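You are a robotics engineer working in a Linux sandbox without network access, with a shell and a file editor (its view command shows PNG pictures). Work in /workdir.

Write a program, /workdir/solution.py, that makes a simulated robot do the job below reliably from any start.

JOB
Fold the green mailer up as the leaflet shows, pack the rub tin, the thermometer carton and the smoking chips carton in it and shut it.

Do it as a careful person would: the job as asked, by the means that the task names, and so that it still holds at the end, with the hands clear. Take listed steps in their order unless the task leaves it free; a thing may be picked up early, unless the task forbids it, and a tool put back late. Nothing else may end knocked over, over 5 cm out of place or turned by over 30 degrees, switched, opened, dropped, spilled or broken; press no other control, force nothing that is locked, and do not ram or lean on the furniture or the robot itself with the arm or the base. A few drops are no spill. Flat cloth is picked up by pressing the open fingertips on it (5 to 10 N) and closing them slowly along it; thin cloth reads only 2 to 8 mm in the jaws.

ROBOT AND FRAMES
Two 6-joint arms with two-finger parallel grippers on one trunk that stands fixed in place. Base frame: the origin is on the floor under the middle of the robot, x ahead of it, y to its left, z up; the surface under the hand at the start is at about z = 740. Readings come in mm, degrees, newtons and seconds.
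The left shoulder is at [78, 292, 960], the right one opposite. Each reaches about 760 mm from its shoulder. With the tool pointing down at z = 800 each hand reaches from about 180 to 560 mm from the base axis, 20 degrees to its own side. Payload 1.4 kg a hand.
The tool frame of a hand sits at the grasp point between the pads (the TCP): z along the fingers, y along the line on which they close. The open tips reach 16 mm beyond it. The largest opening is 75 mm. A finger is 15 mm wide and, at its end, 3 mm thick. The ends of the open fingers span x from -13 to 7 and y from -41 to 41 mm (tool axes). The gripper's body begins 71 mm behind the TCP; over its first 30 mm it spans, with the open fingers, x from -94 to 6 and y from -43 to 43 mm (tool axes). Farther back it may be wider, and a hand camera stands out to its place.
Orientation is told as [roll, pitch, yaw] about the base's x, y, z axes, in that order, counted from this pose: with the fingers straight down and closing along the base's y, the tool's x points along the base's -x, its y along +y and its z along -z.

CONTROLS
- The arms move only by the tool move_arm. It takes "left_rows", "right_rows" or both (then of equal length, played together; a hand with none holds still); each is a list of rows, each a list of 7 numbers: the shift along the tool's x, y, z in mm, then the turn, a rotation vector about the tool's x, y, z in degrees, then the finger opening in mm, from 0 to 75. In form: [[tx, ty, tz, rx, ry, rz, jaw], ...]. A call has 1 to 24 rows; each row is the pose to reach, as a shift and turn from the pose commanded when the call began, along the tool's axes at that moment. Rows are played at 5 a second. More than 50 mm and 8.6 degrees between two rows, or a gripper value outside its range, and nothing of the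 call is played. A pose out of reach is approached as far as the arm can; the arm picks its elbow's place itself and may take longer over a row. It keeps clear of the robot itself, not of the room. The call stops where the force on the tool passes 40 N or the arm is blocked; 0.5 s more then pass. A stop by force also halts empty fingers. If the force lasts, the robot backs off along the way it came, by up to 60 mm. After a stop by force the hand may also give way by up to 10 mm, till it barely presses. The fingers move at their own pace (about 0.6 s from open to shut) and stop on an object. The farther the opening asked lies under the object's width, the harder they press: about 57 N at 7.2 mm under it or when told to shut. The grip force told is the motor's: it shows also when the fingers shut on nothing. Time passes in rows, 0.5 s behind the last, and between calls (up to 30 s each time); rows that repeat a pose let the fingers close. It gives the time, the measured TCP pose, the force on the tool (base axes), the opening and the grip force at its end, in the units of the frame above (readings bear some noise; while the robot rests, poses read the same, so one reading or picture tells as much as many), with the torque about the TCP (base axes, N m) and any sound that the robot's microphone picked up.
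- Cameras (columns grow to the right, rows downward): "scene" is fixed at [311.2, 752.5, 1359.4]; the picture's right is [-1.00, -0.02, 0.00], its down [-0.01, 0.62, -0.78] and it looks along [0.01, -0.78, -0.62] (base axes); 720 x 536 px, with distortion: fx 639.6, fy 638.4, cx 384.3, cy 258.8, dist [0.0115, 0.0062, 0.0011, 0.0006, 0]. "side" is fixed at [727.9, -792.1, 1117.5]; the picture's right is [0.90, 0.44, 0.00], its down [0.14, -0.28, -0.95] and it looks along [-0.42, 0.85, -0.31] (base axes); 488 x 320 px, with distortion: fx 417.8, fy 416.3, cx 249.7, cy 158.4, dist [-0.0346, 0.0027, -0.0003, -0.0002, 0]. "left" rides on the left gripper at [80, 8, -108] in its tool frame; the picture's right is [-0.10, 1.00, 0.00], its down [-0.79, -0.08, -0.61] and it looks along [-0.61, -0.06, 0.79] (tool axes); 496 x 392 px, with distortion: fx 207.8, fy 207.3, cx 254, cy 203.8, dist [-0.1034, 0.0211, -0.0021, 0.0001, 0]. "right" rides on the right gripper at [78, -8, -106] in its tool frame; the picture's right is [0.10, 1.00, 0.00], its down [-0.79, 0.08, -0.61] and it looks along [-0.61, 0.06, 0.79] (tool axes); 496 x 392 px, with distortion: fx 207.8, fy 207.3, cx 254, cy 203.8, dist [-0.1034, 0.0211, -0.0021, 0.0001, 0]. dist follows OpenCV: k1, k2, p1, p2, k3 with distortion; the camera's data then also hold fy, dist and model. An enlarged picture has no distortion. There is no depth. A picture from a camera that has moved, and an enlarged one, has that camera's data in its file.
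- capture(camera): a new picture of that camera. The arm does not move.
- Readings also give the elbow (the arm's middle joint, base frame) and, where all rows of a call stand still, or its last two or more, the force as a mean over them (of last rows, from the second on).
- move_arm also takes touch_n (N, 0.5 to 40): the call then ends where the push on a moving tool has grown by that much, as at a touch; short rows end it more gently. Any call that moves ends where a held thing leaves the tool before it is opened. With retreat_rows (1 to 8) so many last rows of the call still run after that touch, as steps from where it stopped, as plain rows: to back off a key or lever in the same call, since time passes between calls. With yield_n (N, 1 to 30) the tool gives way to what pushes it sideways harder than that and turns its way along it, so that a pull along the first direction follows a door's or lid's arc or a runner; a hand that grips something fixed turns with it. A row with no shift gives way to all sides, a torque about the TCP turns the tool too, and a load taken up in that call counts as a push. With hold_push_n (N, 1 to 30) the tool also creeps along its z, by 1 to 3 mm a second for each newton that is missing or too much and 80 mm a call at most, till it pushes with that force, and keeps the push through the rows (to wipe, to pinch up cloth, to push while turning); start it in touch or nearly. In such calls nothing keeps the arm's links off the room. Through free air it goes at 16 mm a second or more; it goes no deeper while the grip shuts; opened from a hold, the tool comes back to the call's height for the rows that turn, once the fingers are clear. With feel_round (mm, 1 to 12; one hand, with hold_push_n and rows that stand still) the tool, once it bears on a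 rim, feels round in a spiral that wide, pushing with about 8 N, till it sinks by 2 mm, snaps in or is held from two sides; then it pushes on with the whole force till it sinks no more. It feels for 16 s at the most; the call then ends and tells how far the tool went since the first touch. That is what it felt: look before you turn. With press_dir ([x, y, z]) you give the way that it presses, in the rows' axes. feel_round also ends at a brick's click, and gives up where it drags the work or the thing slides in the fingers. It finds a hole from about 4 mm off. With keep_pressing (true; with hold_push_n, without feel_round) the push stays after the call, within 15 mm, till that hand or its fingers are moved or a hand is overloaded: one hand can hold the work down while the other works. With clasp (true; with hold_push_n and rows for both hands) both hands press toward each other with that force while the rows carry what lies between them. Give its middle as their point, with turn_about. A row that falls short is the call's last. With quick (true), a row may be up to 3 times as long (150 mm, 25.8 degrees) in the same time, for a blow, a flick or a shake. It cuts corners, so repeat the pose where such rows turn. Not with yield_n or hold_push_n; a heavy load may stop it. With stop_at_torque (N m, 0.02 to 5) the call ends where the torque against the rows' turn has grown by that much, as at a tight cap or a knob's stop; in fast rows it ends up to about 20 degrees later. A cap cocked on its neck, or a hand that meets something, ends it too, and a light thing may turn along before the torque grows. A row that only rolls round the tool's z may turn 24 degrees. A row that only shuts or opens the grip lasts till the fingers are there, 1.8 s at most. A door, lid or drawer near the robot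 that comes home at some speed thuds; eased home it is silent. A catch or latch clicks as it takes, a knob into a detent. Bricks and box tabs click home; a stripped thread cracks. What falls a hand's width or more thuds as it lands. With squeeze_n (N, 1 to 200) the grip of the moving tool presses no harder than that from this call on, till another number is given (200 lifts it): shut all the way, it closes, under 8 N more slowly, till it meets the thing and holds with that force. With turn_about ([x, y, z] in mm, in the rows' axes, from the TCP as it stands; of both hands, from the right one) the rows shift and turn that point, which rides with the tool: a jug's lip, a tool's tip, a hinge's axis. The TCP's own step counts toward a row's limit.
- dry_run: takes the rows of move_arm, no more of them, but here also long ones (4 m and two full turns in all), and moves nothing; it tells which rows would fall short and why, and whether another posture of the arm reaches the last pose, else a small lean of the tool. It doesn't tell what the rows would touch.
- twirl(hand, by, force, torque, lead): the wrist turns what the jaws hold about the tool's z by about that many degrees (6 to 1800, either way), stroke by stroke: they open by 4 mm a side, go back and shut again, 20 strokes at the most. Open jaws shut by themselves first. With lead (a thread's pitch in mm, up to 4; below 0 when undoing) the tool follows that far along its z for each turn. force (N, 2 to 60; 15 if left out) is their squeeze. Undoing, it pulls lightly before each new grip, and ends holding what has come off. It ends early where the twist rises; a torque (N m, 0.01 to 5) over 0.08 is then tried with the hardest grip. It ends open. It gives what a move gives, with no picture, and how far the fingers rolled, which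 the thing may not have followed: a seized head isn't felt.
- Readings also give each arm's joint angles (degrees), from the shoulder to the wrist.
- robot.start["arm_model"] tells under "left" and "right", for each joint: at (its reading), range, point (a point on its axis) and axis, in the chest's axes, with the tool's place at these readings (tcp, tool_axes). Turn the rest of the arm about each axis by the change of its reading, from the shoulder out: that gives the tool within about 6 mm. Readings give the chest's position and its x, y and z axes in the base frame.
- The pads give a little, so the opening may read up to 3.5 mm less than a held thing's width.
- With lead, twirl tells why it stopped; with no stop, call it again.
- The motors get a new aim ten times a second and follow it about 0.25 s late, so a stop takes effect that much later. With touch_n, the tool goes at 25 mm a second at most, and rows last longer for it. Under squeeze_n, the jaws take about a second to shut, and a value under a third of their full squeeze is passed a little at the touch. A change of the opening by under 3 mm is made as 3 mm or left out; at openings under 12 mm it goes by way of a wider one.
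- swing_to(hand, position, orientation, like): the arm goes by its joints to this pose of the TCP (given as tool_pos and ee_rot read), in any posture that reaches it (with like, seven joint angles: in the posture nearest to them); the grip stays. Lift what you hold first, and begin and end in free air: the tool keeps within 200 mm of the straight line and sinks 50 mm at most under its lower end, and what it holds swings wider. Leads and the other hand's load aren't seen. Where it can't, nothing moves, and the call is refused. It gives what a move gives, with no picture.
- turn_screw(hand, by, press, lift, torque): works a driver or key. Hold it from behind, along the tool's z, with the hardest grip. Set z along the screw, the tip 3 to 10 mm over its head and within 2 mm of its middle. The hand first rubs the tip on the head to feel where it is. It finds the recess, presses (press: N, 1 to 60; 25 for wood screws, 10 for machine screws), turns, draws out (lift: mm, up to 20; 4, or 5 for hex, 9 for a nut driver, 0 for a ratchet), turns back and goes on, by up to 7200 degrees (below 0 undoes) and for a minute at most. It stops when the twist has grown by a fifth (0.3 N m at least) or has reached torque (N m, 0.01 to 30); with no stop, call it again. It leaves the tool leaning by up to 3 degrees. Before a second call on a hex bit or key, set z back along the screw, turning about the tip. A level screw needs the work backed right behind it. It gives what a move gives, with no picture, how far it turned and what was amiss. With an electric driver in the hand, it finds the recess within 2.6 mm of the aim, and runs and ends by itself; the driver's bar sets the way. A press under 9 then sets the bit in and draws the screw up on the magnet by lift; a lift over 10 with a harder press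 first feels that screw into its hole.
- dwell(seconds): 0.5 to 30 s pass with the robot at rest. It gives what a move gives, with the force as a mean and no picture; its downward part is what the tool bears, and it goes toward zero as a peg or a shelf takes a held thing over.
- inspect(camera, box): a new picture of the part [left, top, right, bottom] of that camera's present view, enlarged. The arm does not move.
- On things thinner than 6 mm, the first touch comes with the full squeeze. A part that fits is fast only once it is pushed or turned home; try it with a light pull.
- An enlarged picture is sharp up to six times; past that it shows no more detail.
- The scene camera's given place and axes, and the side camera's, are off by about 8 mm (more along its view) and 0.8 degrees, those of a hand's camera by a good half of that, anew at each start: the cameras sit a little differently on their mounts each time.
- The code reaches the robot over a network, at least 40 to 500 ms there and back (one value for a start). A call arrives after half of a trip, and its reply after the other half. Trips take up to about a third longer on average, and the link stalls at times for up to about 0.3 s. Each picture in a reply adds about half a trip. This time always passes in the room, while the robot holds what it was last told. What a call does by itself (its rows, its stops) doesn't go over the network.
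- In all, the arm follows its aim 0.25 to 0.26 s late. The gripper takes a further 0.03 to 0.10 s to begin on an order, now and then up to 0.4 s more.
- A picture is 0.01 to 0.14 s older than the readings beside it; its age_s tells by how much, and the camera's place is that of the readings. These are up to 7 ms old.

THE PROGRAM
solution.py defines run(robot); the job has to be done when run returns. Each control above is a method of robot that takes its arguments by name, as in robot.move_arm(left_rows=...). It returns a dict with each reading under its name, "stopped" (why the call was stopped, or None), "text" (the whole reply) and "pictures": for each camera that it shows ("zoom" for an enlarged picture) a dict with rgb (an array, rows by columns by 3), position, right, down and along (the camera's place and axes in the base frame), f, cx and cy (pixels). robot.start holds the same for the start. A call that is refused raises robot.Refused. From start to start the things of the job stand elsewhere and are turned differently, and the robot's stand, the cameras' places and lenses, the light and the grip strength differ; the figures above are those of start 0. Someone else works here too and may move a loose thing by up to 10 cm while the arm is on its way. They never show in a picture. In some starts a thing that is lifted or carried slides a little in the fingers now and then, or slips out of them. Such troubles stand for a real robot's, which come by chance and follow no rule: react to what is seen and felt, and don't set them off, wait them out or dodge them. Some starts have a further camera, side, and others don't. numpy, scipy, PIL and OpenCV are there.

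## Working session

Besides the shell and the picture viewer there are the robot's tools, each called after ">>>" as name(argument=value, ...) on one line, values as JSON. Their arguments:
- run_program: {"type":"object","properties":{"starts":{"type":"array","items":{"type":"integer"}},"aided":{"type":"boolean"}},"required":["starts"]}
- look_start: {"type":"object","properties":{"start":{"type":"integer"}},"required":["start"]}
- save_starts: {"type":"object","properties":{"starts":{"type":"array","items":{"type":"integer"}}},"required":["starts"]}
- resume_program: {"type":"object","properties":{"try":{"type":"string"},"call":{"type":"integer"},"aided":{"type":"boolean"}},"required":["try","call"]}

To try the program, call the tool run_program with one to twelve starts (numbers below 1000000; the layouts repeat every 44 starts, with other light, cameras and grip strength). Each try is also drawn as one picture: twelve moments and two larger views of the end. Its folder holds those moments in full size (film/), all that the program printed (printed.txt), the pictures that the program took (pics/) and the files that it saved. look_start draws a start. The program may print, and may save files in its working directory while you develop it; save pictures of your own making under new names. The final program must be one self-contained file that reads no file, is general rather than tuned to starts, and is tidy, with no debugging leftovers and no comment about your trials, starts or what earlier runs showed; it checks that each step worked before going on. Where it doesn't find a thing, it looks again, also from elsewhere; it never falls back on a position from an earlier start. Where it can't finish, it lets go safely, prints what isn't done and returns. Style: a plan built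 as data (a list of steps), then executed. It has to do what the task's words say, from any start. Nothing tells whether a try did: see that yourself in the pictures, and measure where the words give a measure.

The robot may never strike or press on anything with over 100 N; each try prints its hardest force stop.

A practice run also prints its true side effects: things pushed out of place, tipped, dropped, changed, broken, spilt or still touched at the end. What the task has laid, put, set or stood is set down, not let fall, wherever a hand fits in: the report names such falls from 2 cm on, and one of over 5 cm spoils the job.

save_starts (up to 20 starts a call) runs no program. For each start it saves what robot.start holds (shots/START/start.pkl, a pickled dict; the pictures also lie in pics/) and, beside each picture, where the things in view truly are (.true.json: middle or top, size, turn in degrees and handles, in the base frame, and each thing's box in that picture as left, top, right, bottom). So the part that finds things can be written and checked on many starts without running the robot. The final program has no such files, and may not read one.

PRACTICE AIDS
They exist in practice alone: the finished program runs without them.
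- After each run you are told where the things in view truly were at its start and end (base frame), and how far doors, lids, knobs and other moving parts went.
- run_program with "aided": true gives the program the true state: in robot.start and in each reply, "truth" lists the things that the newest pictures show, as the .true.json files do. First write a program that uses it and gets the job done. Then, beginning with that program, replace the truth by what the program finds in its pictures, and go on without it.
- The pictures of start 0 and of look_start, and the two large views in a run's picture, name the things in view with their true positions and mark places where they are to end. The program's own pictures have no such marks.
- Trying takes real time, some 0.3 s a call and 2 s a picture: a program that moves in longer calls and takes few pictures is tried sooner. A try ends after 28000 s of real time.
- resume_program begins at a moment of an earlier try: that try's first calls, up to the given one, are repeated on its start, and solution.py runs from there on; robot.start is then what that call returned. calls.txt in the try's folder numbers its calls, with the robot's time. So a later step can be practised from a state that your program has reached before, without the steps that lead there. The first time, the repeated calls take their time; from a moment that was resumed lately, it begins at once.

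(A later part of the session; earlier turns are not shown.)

```bash
cd /workdir && cat exp/e22.py exp/e23.py && cat loc.py sim.py mkx.sh lg.sh mock.py
```

```text
MUTE=r'[LR](tip|mid).\|(fw|base|.iw)'
def park(b,h): go(b,h,lean([175,-30,135],-15,0,160),hold=3)
def ears(b):
    for h,o in (('right','left'),('left','right')):
        b.look(o,fw=5); clamp(b,o); log('clamp',b.rel(o)); b.look(h,bw=5,l=3,**{h[0]+'fe':10,h[0]+'be':10})
        ear(b,h,1); ear(b,h,-1); park(b,h); b.A.update({h[0]+'fe':88,h[0]+'be':85}); b.look(h,bw=5)
        unclamp(b,o); park(b,o); b.A['fw']=86; b.save('ears'+h[0])
def roll(b,h,o):
    b.look(o,fw=5,bw=8,l=3); earclamp(b,o); log('earclamp',b.rel(o),b.ang(o)); b.pic(az=180); b.at=45; under(b,h,o); b.save('under'+h[0]); t0=.3
    for t in (2,4,5,6,7,8,9,10):
        ws=side(h,[SW(x) for x in np.arange(t,t0,-1/3)[::-1]]); b.to(**{h:ws},step=14,hold=1); t0=t; log(t,b.rel(h,ws[-1].pt),b.ang(h))
        if t in(6,9): log(b.ang('scene'))
    T=ws[-1].T; b.save('rolled'); b.to(**{h:T},jaw=0,hold=3,squeeze_n=8); log(b.rel(h),b.ang(h))
    for fx,fz in ((0,8),(0,16),(6,16),(6,24),(0,0)): b.to(**{h:Way(T,[-SG[h]*fx,0,-fz])},step=5,hold=1); log(fx,fz,b.rel(h),b.ang(h))
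    b.to(**{h:b.now(h)},jaw=40,hold=2); lift(b,h,90); park(b,h); log(b.ang(h),'|',b.ang('scene')); b.save('side'+h[0])
def rest(b):
    lift(b,'left',70); park(b,'left'); ears(b); roll(b,'right','left')
def pinches(b):
    b.to(left=lean([-210,0,110],30,0,0),right=lean([130,-60,90],0,0,150))
    pinch(b,'right',[108,-120],-90,180,36); b.to(right=[shifted(b.goal['right'],[5,10,25]),hand([150,0,70],0,0,180)],step=15); b.A['fw']=13
    b.look('left',fw=4); hold(b,'left'); log(b.ang('right')); b.save('g')
    pinch(b,'right',[108,120],90,180,48,fw=3)
    b.to(right=[shifted(b.goal['right'],[5,-15,25]),hand([170,40,70],120,48,130)],step=15); b.A['bw']=13; b.save('h')
def walls(b):
    b.to(right=[hand([185,150,70],160,60,75),hand([125,245,50],155,60,75),W(6,x=105)],jaw=0,hold=2); b.look('right',bw=5); b.ref=b.true('left'),b.B
    b.to(right=[W(2.5,x=100),W(2.5,x=60)],step=12); log(b.ang('right'))
    for a0,a1 in ((7,50),(50,95),(95,130)): b.to(right=[W(t,x=np.interp(t,[10,40],[60,48])) for t in np.linspace(a0,a1,7)],step=20,hold=1); follow(b,'left'); log(b.rel('right'),b.B[:2,3],b.ang('right'))
    b.to(right=[W(a,r,x) for a,r,x in ((128,160,48),(130,125,45),(135,80,40))],step=15,hold=1); log(b.rel('right'),b.ang('right'))
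    bear(b,'right',1,15)
    b.to(right=[W(t,90,45) for t in (140,125,110)]+[W(100,150),W(90),W(75)],step=25); b.to(right=W(75,x=175)); b.to(right=lean([170,-10,150],-15,0,170),hold=3); b.A.update(bw=85,rbe=-10,lbe=-10)
    b.look('right','scene',fw=3,bw=8,l=8,rbe=8,lbe=8)
    drag(b,'left',place(405,5)); log(b.ang('right')); b.look('right','scene',fw=3,bw=3); b.save('i'); x=-10
    a0=b.A['fw']; w=FW(a0,out=8,x=x); b.to(right=[shifted(w.T,[40,0,90]),shifted(w.T,[0,0,20])],hold=2); b.look('right',fw=2,bw=3); a0=max(7,b.A['fw']); w=FW(a0,out=8,x=x)
    b.exact('right',w.T,w.pt); b.to(right=FW(a0,0,x=x),step=5,hold=1)
    for t0,t1 in ((a0,50),(50,130)): b.to(right=[FW(t,np.interp(t,[a0,a0+25,50,90],[1,4.5,4.5,3]),x=np.interp(t,[80,130],[x,-10])) for t in np.linspace(t0,t1,11)[1:]],step=10,hold=1); log(b.rel('right',PT),b.ang('right')); b.pic()
    bear(b,'right',-1,21)
    b.to(right=[FW(t,0,x=-10) for t in np.linspace(135,70,6)],step=15); b.to(right=lean([60,-85,120],-28,15,180)); b.to(right=lean([150,-10,130],-15,0,170),hold=3); b.A.update(fw=85,rfe=-20,lfe=-20)
    b.look('right','scene',fw=8,bw=8,l=8,rfe=8,lfe=8,rbe=8,lbe=8)
    b.save('k')
def run(robot):
    b=Rig(robot,STATE); pinches(b); walls(b); rest(b)
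MUTE=r'[LR](tip|mid|root).\|(fw|base|.iw|.ow)|.[fb]e\|.(ow|wt|iw)'
def park(b,h): go(b,h,lean([185,-40,150],-15,0,160),hold=3)
def roll(b,h,o):
    b.look(o,fw=3,bw=3,l=3); wallclamp(b,o); log('clamp',b.rel(o),b.ang(o)); under(b,h,o); t0=.3
    for t in (4,7,10):
        ws=side(h,[SW(x) for x in np.arange(t,t0,-1/3)[::-1]]); b.to(**{h:ws},step=14,hold=1); t0=t; log(t,b.rel(h,ws[-1].pt),b.ang(h))
    T=ws[-1].T; b.to(**{h:T},jaw=0,hold=3,squeeze_n=8); log(b.rel(h),b.ang(h))
    b.to(**{h:Way(T,[0,0,-8])},step=5,hold=1); b.to(**{h:T},jaw=40,hold=2); lift(b,h,90,(0,-30)); park(b,h); log(b.ang(h)); b.A.update({h[0]+'ow':90,h[0]+'wt':82,h[0]+'iw':98})
def sides(b):
    b.A.update(row=90,rwt=82,riw=98,fw=88,bw=88); unclamp(b,'left',80); park(b,'left'); roll(b,'left','right'); b.save('box')
def flaps(b):
    b.look('left','scene',l=4,bw=2,tf=3); tuck(b,'left'); b.look('scene',l=6,tf=10); wing(b,'left'); park(b,'left'); unclamp(b,'right',80); park(b,'right'); b.save('wl')
    b.look('left',l=5,tf=8); wallclamp(b,'left'); wing(b,'right'); park(b,'right'); unclamp(b,'left',40); park(b,'left'); b.look('right','scene',l=6,tf=10); b.save('wr')
def run(robot):
    b=Rig(robot,STATE)
    if "low" not in b.A: sides(b)
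    if "rlw" not in b.A: flaps(b)
    shut(b,"right")
def old():
    b=Rig(robot,STATE); sides(b); flaps(b); shut(b,'right')
# usage: loc.py START exp/eN.py [key=value...]   START = real state file (flat blank) or loc/NAME snapshot
import sys,time,re; from sim import *
def setup(start,exp,seed=None,quiet=False,**P):
    G={}; os.chdir('/workdir/loc')
    for f in ('base','kin','vis','model','fit','rig'): exec(compile(open(f'/workdir/exp/{f}.py').read(),f,'exec'),G)
    if start.endswith('.state'):
        exec(open('/workdir/'+start).read(),G); st=G['STATE']; sim=Sim({h:np.array(v) for h,v in st['off'].items()},**P); B=np.array(st['B']); B[2,3]=740; sim.place(B,st.get('A',{}),st['cmd'],st['jaw'])
    elif start.startswith('new:'):
        A=eval('dict('+start[4:]+')'); B=pose([A.pop('x',392),A.pop('y',5),740],rot('z',A.pop('yaw',-90))); cmd={h:G['hand']([330,230*SG[h],900],0,10,-20*SG[h]) for h in SG}; jaw={h:0. for h in SG}
        G['STATE']=dict(B=B,A={k:np.ravel(v)[0] for k,v in A.items()},cmd=cmd,jaw=jaw,off={h:np.zeros(6) for h in SG}); sim=Sim(**P); sim.place(B,A,cmd,jaw); sim.run(1.); sim.touched()
    else:
        G['STATE'],b=pickle.load(open(f'/workdir/loc/{start}.pkl','rb')); sim=Sim(**P); sim.load(b)
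    rng=np.random.default_rng(seed); noise=0 if seed is None else 1; sim.lines=[]
    def log(*a):
        l=re.sub(r'\[ +','[',re.sub(r'(?<=\S)  +',' ',' '.join(map(str,a))))
        if l.startswith((' exact','  exact','  press')): return
        c=sim.touched(G.get('MUTE','^$')); l+=(' {'+c+'}' if c else ''); sim.lines.append(l)
        if not quiet: print(l)
    def look(s,*cams,pt=None,slack=None,**free):
        B=sim.body('base'); s.B=pose([*(B[:2,3]+noise*rng.normal(size=2)*1.2),740],rot('z',np.degrees(np.arctan2(B[1,0],B[0,0]))+noise*rng.normal()*.5)); A=sim.angles()
        s.A.update({n:A[n]+noise*rng.normal()*1.5 for n in free}); s.last=sim.reply()
    def save(s,name):
        st={k:({h:np.array(x).tolist() for h,x in v.items()} if isinstance(v,dict) else v.tolist()) for k,v in s.__dict__.items() if k in('off','X','B','cmd','jaw','dp','A','TA')}
        if seed is None: pickle.dump((st,sim.dump()),open(f'/workdir/loc/{name}.pkl','wb'))
        log('SAVED',name,round(sim.d.time),s.ang())
    shown={}
    def ang(s,cam=None):
        A=sim.angles(); B=sim.body('base'); A.update(x=B[0,3],y=B[1,3],yaw=np.degrees(np.arctan2(B[1,0],B[0,0])),tilt=np.degrees(np.arccos(min(1,B[2,2]))))
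        o=[n for n in A if abs(A[n]-shown.get(n,0))>1.5]; shown.update({n:A[n] for n in o}); return ' '.join(f'{n}={A[n]:.0f}' for n in o)
    G['Rig'].ang=ang
    G['STATE']['dp']={h:[0,0,0] for h in SG}; G['log']=log; G['Rig'].look=look; G['Rig'].save=save; G['Rig'].pic=lambda s,*a,**k: None if quiet else sim.view(*a,**k); G['sim']=sim
    exec(compile(open('/workdir/'+exp).read(),exp,'exec'),G); return sim,G
if __name__=='__main__':
    sim,G=setup(sys.argv[1],sys.argv[2],**{a.split('=')[0]:eval(a.split('=')[1]) for a in sys.argv[3:]}); t=time.time()
    try: G['run'](sim)
    except RuntimeError as e: print('ERR',e)
    print('real',round(time.time()-t),'sim',round(sim.d.time))
    if sim.film: sim.sheet()
# my own local replica (built from measurements) for offline debugging of motions
import mujoco, numpy as np, cv2, pickle, os, sys, re
_G={}
for f in ('base','kin','vis','model'): exec(open(f'/workdir/exp/{f}.py').read(),_G)
globals().update({k:v for k,v in _G.items() if not k.startswith('__')})
S=lambda v: ' '.join(f'{x:.6g}' for x in np.ravel(v))
KP=np.array([75,75,75,12,10,9.]); ITEMS={'thermometer carton':((125,42,16),(.15,.3,.7)),'smoking chips carton':((105,54,16),(.8,.65,.1)),'rub tin':((95,56,16),(.7,.12,.1))}
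def quat(R): q=Rot.from_matrix(R).as_quat(); return np.r_[q[3],q[:3]]
CL={'fw':.18,'bw':.18,'l':.164,'tf':.155,'fe':.066,'be':.066,'lw':.092,'ow':.104,'wt':.098,'iw':.098}
def kind(n): return n if n in CL else n[1:]
def xml(P):
    A=[]; act=[]; eq=[]; ex=[]
    def mesh(n,V): A.append(f'<mesh name="{n}" vertex="{S(np.array(V)/1000)}"/>')
    def panel(n,o):
        par,p,u,poly=PANELS[n]; poly=np.array(poly,float); c=np.zeros(3) if par is None else np.r_[p,1.5]
        if n=='base': poly=poly*[91.5/93.2,50/51.5]
        elif par is not None:
            d=(poly-p)@u; poly=poly+np.outer(np.maximum(0,1.5-d),u)
            if kind(n) in('ow','wt'): poly=poly-np.outer((d>d.max()-.1)*1.5,u)
        mesh(n,[np.r_[x,y,z]-c for x,y in poly for z in (0,3)])
        s=f'<body name="{n}" pos="{S((c-o)/1000)}">'
        s+='<freejoint name="base"/>' if par is None else f'<joint name="{n}" axis="{u[1]} {-u[0]} 0" armature="3e-5" damping="1.5e-3" range="{S(P["range"].get(kind(n),(-120,178)))}" solreffriction=".004 1" solimpfriction=".99 .99 .001" solreflimit=".004 1"/>'
        s+=f'<geom name="{n}" type="mesh" mesh="{n}" density="{P["rho"]}" rgba=".18 .45 .25 1" friction="{P["mu"]} .002 .0001"/>'
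        return s+''.join(panel(k,c) for k in PANELS if PANELS[k][0]==n)+'</body>'
    W=panel('base',np.zeros(3))
    Z=[17.5,-12,-35,-50,-60]; X0=[-5.5,-34,-58,-95,-95]; TH=[3.2,6.5,17,25,26]
    for sg in (-1,1):
        for i in range(3):
            ks=[i,i+1] if i<2 else [2,3,4]; mesh(f'f{sg}{i}',[[x,sg*y,Z[k]] for k in ks for x in (X0[k],6.5) for y in (0,TH[k])])
    for h in SG:
        pts,axs=chain(h); o=np.zeros(3); s=''; tcp=np.array([281,300*SG[h],1043.7]); c=h[0].upper(); col='rgba=".8 .8 .8 1" mass="0"'; bit=2 if h=='left' else 4; ct=f'contype="{bit}" conaffinity="{7-bit}"'
        for i in range(6):
            s+=f'<body name="{h}{i}" pos="{S((pts[i]-o)/1000)}" gravcomp="1"><inertial pos="0 0 0" mass="{[.3,.3,.6,.4,.2,.2][i]}" diaginertia="1e-3 1e-3 1e-3"/><joint name="{h}{i}" axis="{S(axs[i])}" armature="{.05 if i<3 else .005}" damping="{KP[i]*.08}" frictionloss="{P["fric"]*[.3,.4,.4,.06,.05,.05][i]}" solimpfriction=".99 .99 .001" solreffriction=".004 1"/>'; o=pts[i]
            if i==1: s+=f'<geom name="{c}upper" type="capsule" fromto="0 0 0 0 0 .264" size=".035" {col} {ct}/>'
            if i==2: s+=f'<geom name="{c}forearm" type="capsule" fromto="0.05 0 .06 .245 0 .06" size=".036" {col} {ct}/>'
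            if i==3: s+=f'<geom name="{c}link4" type="capsule" fromto="0 0 0 0 0 -.06" size=".036" {col} {ct}/>'
            act.append(f'<position name="{h}{i}" joint="{h}{i}" kp="{KP[i]}"/>')
        dark=f'rgba=".12 .12 .12 1" mass="0" {ct}'
        s+=f'<body name="{h}tool" pos="{S((tcp-o)/1000)}" quat="{S(quat(R0))}" gravcomp="1"><inertial pos="-.04 0 -.09" mass=".4" diaginertia="1e-3 1e-3 1e-3"/>'
        s+=f'<geom name="{c}plate" type="box" pos="-.0445 0 -.0715" size=".0505 .042 .0115" {dark}/><geom name="{c}wrist" type="capsule" fromto="-.044 0 -.11 -.044 0 -.175" size=".032" {dark}/>'
        s+=f'<geom name="{c}stick" type="capsule" fromto="-.02 0 -.125 .08 0 -.125" size=".006" {dark}/><geom name="{c}cam" type="box" pos=".089 {.008*SG[h]} -.119" size=".011 .011 .011" {dark} group="3"/>'
        for sg in (-1,1):
            s+=f'<body name="{h}f{sg}" gravcomp="1"><inertial pos="0 0 0" mass=".08" diaginertia="5e-5 5e-5 5e-5"/><joint name="{h}f{sg}" type="slide" axis="0 {sg} 0" range="0 .0375" damping="30" armature=".3" solreflimit=".004 1"/>'
            s+=''.join(f'<geom name="{c}{["tip","mid","root"][i]}{"-+"[sg>0]}" type="mesh" mesh="f{sg}{i}" {dark} priority="2" condim="4" friction="{P["muf"]} .003 .0001"/>' for i in range(3))+'</body>'
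        W+=s+'</body>'*7
        eq.append(f'<joint joint1="{h}f-1" joint2="{h}f1" solref=".004 1" solimp=".99 .99 .001"/>'); act.append(f'<position name="{h}jaw" joint="{h}f1" kp="32000" forcerange="-114 114"/>')
    for i,(n,(sz,c)) in enumerate(ITEMS.items()): W+=f'<body name="{n}" pos="{1.5+.3*i} 0 .748"><freejoint name="{n}"/><geom name="{n.split()[0]}" type="box" size="{S(np.array(sz)/2000)}" mass=".05" rgba="{S(c)} 1" friction=".5"/></body>'
    return f'''<mujoco><option timestep=".002" integrator="implicitfast" cone="elliptic" impratio="50" noslip_iterations="2" tolerance="1e-7"/><default><geom solref=".004 1" solimp=".96 .99 .001"/></default><asset>{''.join(A)}</asset><worldbody>
<geom name="table" type="plane" pos="0 0 .74" size="3 3 .1" priority="1" friction="{P['mut']} .002 .0001" rgba=".55 .5 .45 1"/><geom name="shelf" type="box" pos=".11 0 .8425" size=".06 .2 .0275" rgba=".15 .15 .15 1"/>{W}</worldbody><equality>{''.join(eq)}</equality><actuator>{''.join(act)}</actuator></mujoco>'''
class Refused(Exception): pass
class Sim:
    Refused=Refused
    def __init__(s,off=None,**P):
        s.P=P=dict(dict(rho=340,mu=.45,mut=.42,muf=1.2,fric=.5,Mp=1.3,range={'wt':(-30,100),'iw':(-30,100)}),**P); s.m=m=mujoco.MjModel.from_xml_string(xml(P)); s.d=mujoco.MjData(m)
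        s.H=list(PANELS)[1:]; j=[m.joint(n).id for n in s.H]; s.j=np.array(j); s.qa=m.jnt_qposadr[j]; s.da=m.jnt_dofadr[j]
        s.Mp=P['Mp']*np.array([CL[kind(n)] for n in s.H]); s.set=np.zeros(len(j)); s.mx=np.zeros(len(j)); m.dof_frictionloss[s.da]=.1*s.Mp
        s.aq={h:[m.joint(f'{h}{i}').qposadr[0] for i in range(6)] for h in SG}; s.ac={h:[m.actuator(f'{h}{i}').id for i in range(6)] for h in SG}
        s.off=off or {h:np.zeros(6) for h in SG}; s.cmd={}; s.jaw={}; s.aimjaw={}; s.lock=set(); s.con={}; s.sound=[]; s.film=[]; s.crease()
    def crease(s):
        th=np.degrees(s.d.qpos[s.qa]); s.mx=np.maximum(s.mx,np.abs(th)); cr=s.mx>14
        y=np.where(cr,.45*s.mx+7.7,14); s.set=np.clip(s.set,th-y,th+y); k=s.Mp/np.where(cr,y,10.8)*57.3
        s.m.jnt_stiffness[s.j]=k; s.m.qpos_spring[s.qa]=np.radians(s.set); return th
    def place(s,B,ang={},cmd=None,jaw=None,items={}):
        d=s.d; a=s.m.joint('base').qposadr[0]; d.qpos[a:a+7]=np.r_[B[:3,3]/1000,quat(B[:3,:3])]
        for n,v in ang.items():
            i=s.H.index(n); th,mx,st=v if np.ndim(v) else (v,max(14,abs(v)/.55+14) if abs(v)>2 else 0,v+(6 if n=='bw' and v>50 else 0)); d.qpos[s.qa[i]]=np.radians(th); s.mx[i]=mx; s.set[i]=st
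        for n,(x,y,yaw) in items.items(): a=s.m.joint(n).qposadr[0]; d.qpos[a:a+7]=np.r_[x/1000,y/1000,.748,quat(rot('z',yaw))]
        for h in SG:
            s.cmd[h]=np.array(cmd[h]); q=ik(h,s.cmd[h])+s.off[h]; d.qpos[s.aq[h]]=d.ctrl[s.ac[h]]=np.radians(q-Q0); s.jaw[h]=s.aimjaw[h]=float(jaw[h])
            for sg in (-1,1): d.joint(f'{h}f{sg}').qpos=jaw[h]/2000
            d.actuator(h+'jaw').ctrl=jaw[h]/2000
        s.crease(); mujoco.mj_forward(s.m,d); s.start=s.reply()
    def dump(s): return pickle.dumps(dict(q=s.d.qpos.copy(),v=s.d.qvel.copy(),c=s.d.ctrl.copy(),fr=s.m.actuator_forcerange.copy(),o={k:getattr(s,k) for k in('set','mx','cmd','jaw','aimjaw','lock','off')}))
    def load(s,b):
        b=pickle.loads(b); s.d.qpos[:]=b['q']; s.d.qvel[:]=b['v']; s.d.ctrl[:]=b['c']; s.m.actuator_forcerange[:]=b['fr']; s.__dict__.update(b['o']); s.crease(); s.latch(); mujoco.mj_forward(s.m,s.d); s.start=s.reply()
    def body(s,n): b=s.d.body(n); return pose(b.xpos*1000,b.xmat.reshape(3,3))
    def angles(s): return dict(zip(s.H,np.degrees(s.d.qpos[s.qa])))
    def q(s,h): return np.degrees(s.d.qpos[s.aq[h]])+Q0
    def force(s,h):
        T,F=fk(h,s.q(h),True); J=np.array([np.r_[np.cross(a,T[:3,3]-p)/1000,a] for p,a in F]); tau=KP*(s.d.qpos[s.aq[h]]-s.d.ctrl[s.ac[h]])
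        return np.linalg.lstsq(J,tau,rcond=1e-3)[0]
    def truth(s):
        B=s.body('base'); t=[dict(name='green mailer',centre=(B[:3,3]+[0,0,1.5]).round().tolist(),yaw=np.degrees(np.arctan2(B[1,0],B[0,0])),tilt=round(np.degrees(np.arccos(min(1,B[2,2])))))]
        return t+[dict(name='green mailer '+' '.join(n),now=a) for n,a in s.angles().items()]
    def reply(s,stopped=None,text=''):
        r=dict(stopped=stopped,text=text+''.join('\nsound: '+x for x in s.sound),time=round(s.d.time,1),truth=s.truth(),pictures={}); s.sound=[]
        for h in SG:
            q=s.q(h)-s.off[h]+.1*np.degrees(s.d.ctrl[s.ac[h]]-s.d.qpos[s.aq[h]]); T=fk(h,q); f=s.force(h)
            r.update({h+'_tool_pos':T[:3,3],h+'_ee_rot':Rot.from_matrix(T[:3,:3]@R0.T).as_euler('xyz',degrees=True),h+'_width':round(float(s.d.joint(h+'f1').qpos[0]*2000),1),h+'_wrist_force':f[:3],h+'_ft_torque':f[3:],h+'_gripper_force':abs(s.d.actuator(h+'jaw').force[0]/2),h+'_joint angles':np.insert(q,2,0)})
        return r
    def latch(s):
        A=s.angles()
        for c in 'rl':
            if c not in s.lock and A[c+'iw']>60 and A[c+'wt']>60:
                F=np.linalg.inv(s.body('base'))@s.body(c+'iw'); p=F@[69.3*(1 if c=='r' else -1),0,0,1]
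                if abs(abs(p[0])-86.5)<2.5 and p[2]<6 and abs(A[c+'ow']-90)<6: s.lock.add(c); s.sound.append('click '+c)
            if c in s.lock:
                for k in('ow','wt','iw'): s.m.jnt_range[s.m.joint(c+k).id]=np.radians([89,91])
    def contacts(s):
        f=np.zeros(6); d=s.d; now={}
        for i in range(d.ncon):
            g=sorted(s.m.geom(int(x)).name for x in d.contact.geom[i])
            if 'table' in g and g[0][0] not in 'LR': continue
            mujoco.mj_contactForce(s.m,d,i,f); k='|'.join(g); now[k]=now.get(k,0)+f[0]
            if v>.15: s.con[k]=max(s.con.get(k,0),v)
    def touched(s,mute='^$'): c=' '.join(f'{k}:{v:.0f}' if v>=1 else f'{k}:.{v*10:.0f}' for k,v in s.con.items() if not re.search(mute,k)); s.con={}; return c
    def run(s,dur,qs=None,js=None,limit=55,calm=True):
        for k in range(int(round(dur/.02))):
            t=(k+1)*.02
            for h in SG:
                if qs and h in qs:
                    ts=np.arange(len(qs[h]))*.2; s.d.ctrl[s.ac[h]]=np.radians([np.interp(t-.17,ts,qs[h][:,i]) for i in range(6)]); s.aimjaw[h]=js[h][min(len(ts)-1,int(np.ceil(max(0,t-.2)/.2)))]
                s.jaw[h]+=np.clip(s.aimjaw[h]-s.jaw[h],-2.5,2.5); s.d.actuator(h+'jaw').ctrl=s.jaw[h]/2000
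            for _ in range(2): mujoco.mj_step(s.m,s.d,5); s.crease()
            if k%3==0: s.contacts(); s.latch()
            if k%10==0 and qs and any(np.linalg.norm(s.force(h)[:3])>limit for h in qs) and max(s.con.values(),default=0)>40: return 'force'
    def move_arm(s,left_rows=None,right_rows=None,squeeze_n=None,**kw):
        qs={}; js={}; n=0; text=''
        for h,rows in (('left',left_rows),('right',right_rows)):
            if not rows: continue
            if squeeze_n: s.m.actuator(h+'jaw').forcerange[:]=np.array([-2,2])*min(57,squeeze_n)
            Q=[ik(h,s.cmd[h])]; J=[s.aimjaw[h]]; T=T0=s.cmd[h]
            for row in rows:
                Tn=T0@twist(np.array(row[:6])); q=ik(h,Tn)
                if np.linalg.norm(Tn[:3,3]-T[:3,3])>50 or np.linalg.norm(rv(T[:3,:3].T@Tn[:3,:3]))>8.6 or not 0<=row[6]<=75: raise Refused('row too long')
                if q is None or margin(h,Tn)<0: text+=f'\nrow out of reach {h} {q}'; break
                Q.append(q); J.append(row[6]); T=Tn
            s.cmd[h]=T; qs[h]=np.array(Q)+s.off[h]-Q0; js[h]=J; n=max(n,len(Q)-1)
        stop=s.run(.2*n+.5+(.5 if squeeze_n else 0),qs,js)
        if stop:
            for h in qs: s.cmd[h]=fk(h,s.q(h)-s.off[h]); s.d.ctrl[s.ac[h]]=s.d.qpos[s.aq[h]]
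            s.run(.5)
        return s.reply(stop,text)
    def dwell(s,seconds): s.run(seconds); return s.reply()
    def capture(s,camera): return s.reply()
    def cast(s,C,V,group=None):
        n=len(V); ids=np.zeros(n,np.int32); dist=np.zeros(n); N=np.zeros(n*3)
        mujoco.mj_multiRay(s.m,s.d,C/1000,V.ravel(),group,True,-1,ids,dist,N,n,3.); N=N.reshape(-1,3)
        shade=.55+.35*np.abs(N@[.3,.45,.84])+.25*np.abs((N*V).sum(1)); return np.where(ids[:,None]<0,.9,s.m.geom_rgba[ids,:3]*shade[:,None]),ids
    def view(s,az=-60,el=25,w=300,h=240,fov=420,at=(0,0,60),tag=''):
        B=s.body('base'); R=B[:3,:3]@rot('z',az+90)@rot('x',-90-el); C=(B@np.r_[at,1])[:3]-R[:,2]*1200; y,x=np.mgrid[:h,:w]
        V=np.c_[(x.ravel()-w/2)*fov/w,(y.ravel()-h/2)*fov/w,np.full(w*h,1200.)]@R.T; V/=np.linalg.norm(V,axis=1)[:,None]
        hide=[i for i in range(s.m.ngeom) if s.m.geom(i).name[1:] in('upper','helf')]; s.m.geom_group[hide]=5
        c,ids=s.cast(C,V,np.array([1,1,1,1,1,0],np.uint8)); s.m.geom_group[hide]=0; c=np.sqrt(c.reshape(h,w,3)); ids=ids.reshape(h,w); e=np.zeros((h,w),bool); e[1:]|=ids[1:]!=ids[:-1]; e[:,1:]|=ids[:,1:]!=ids[:,:-1]; c[e]*=.5
        im=np.ascontiguousarray((np.clip(c,0,1)*255).astype(np.uint8)[...,::-1]); cv2.putText(im,tag,(3,13),0,.45,(0,0,200),1,16); s.film.append(im); return im
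    def sheet(s,name='/workdir/v/sim.png',cols=4):
        f=s.film+[s.film[0]*0]*(-len(s.film)%cols); cv2.imwrite(name,np.vstack([np.hstack(f[i:i+cols]) for i in range(0,len(f),cols)])); s.film=[]
#!/bin/bash
# usage: mkx.sh statefile expfile
cd /workdir; ./mk.sh exp/base.py exp/kin.py exp/vis.py exp/model.py exp/fit.py exp/rig.py "$@" && python3 mock.py | tail -${N:-8}
#!/bin/bash
cd /workdir; d=$(ls -d runs/* | tail -1); echo $d
python3 - $d ${1:-200} <<'P'
import sys,re
d=sys.argv[1]; calls=[l.split() for l in open(d+'/calls.txt')]
for l in open(d+'/log.txt'):
    l=re.sub(r'\[ +','[',re.sub(r'(?<=\S)  +',' ',l.rstrip()))
    if l.startswith('SAVED'):
        t=float(l.split()[-1]); c=[c[0] for c in calls if abs(float(c[1])-t)<.051]; l+=' call '+(c[-1] if c else '?')
    print(l[:int(sys.argv[2])])
P
# dry check of solution.py with an ideal arm: reports IK/limit/row errors only
import sys,numpy as np,os
os.chdir('/tmp'); open('log.txt','w').close()
exec(open('/workdir/solution.py').read())
class Mock:
    def __init__(s):
        s.T={h:np.array(STATE['cmd'][h]) for h in SG}; s.w=dict(STATE['jaw']); s.t=0; s.start=s.rep(); s.m=99
    def rep(s):
        r={'stopped':None,'text':'','time':s.t,'truth':[]}
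        for h in SG:
            e=Rot.from_matrix(s.T[h][:3,:3]@R0.T).as_euler('xyz',degrees=True); q=ik(h,s.T[h])
            r.update({h+'_tool_pos':s.T[h][:3,3],h+'_ee_rot':e,h+'_width':s.w[h],h+'_wrist_force':[0,0,0],h+'_gripper_force':0,h+'_joint angles':np.insert(q,2,0)})
        return r
    def move_arm(s,**k):
        for h in SG:
            A=s.T[h]; q0=ik(h,A)
            for row in k.get(h+'_rows',[]):
                T=A@twist(np.array(row[:6])); q=ik(h,T)
                if margin(h,T)<1: print('BAD',h,T[:3,3],q)
                elif np.abs(q-q0).max()>25: print('JUMP',h,T[:3,3],q0,q)
                s.T[h]=T; s.w[h]=row[6]; q0=q if q is not None else q0
        return s.rep()
    def capture(s,**k): return s.rep()
    inspect=dwell=capture
def fix(*a,**k): pass
Rig.look=lambda *a,**k: None
run(Mock()); print('mock ok')
```

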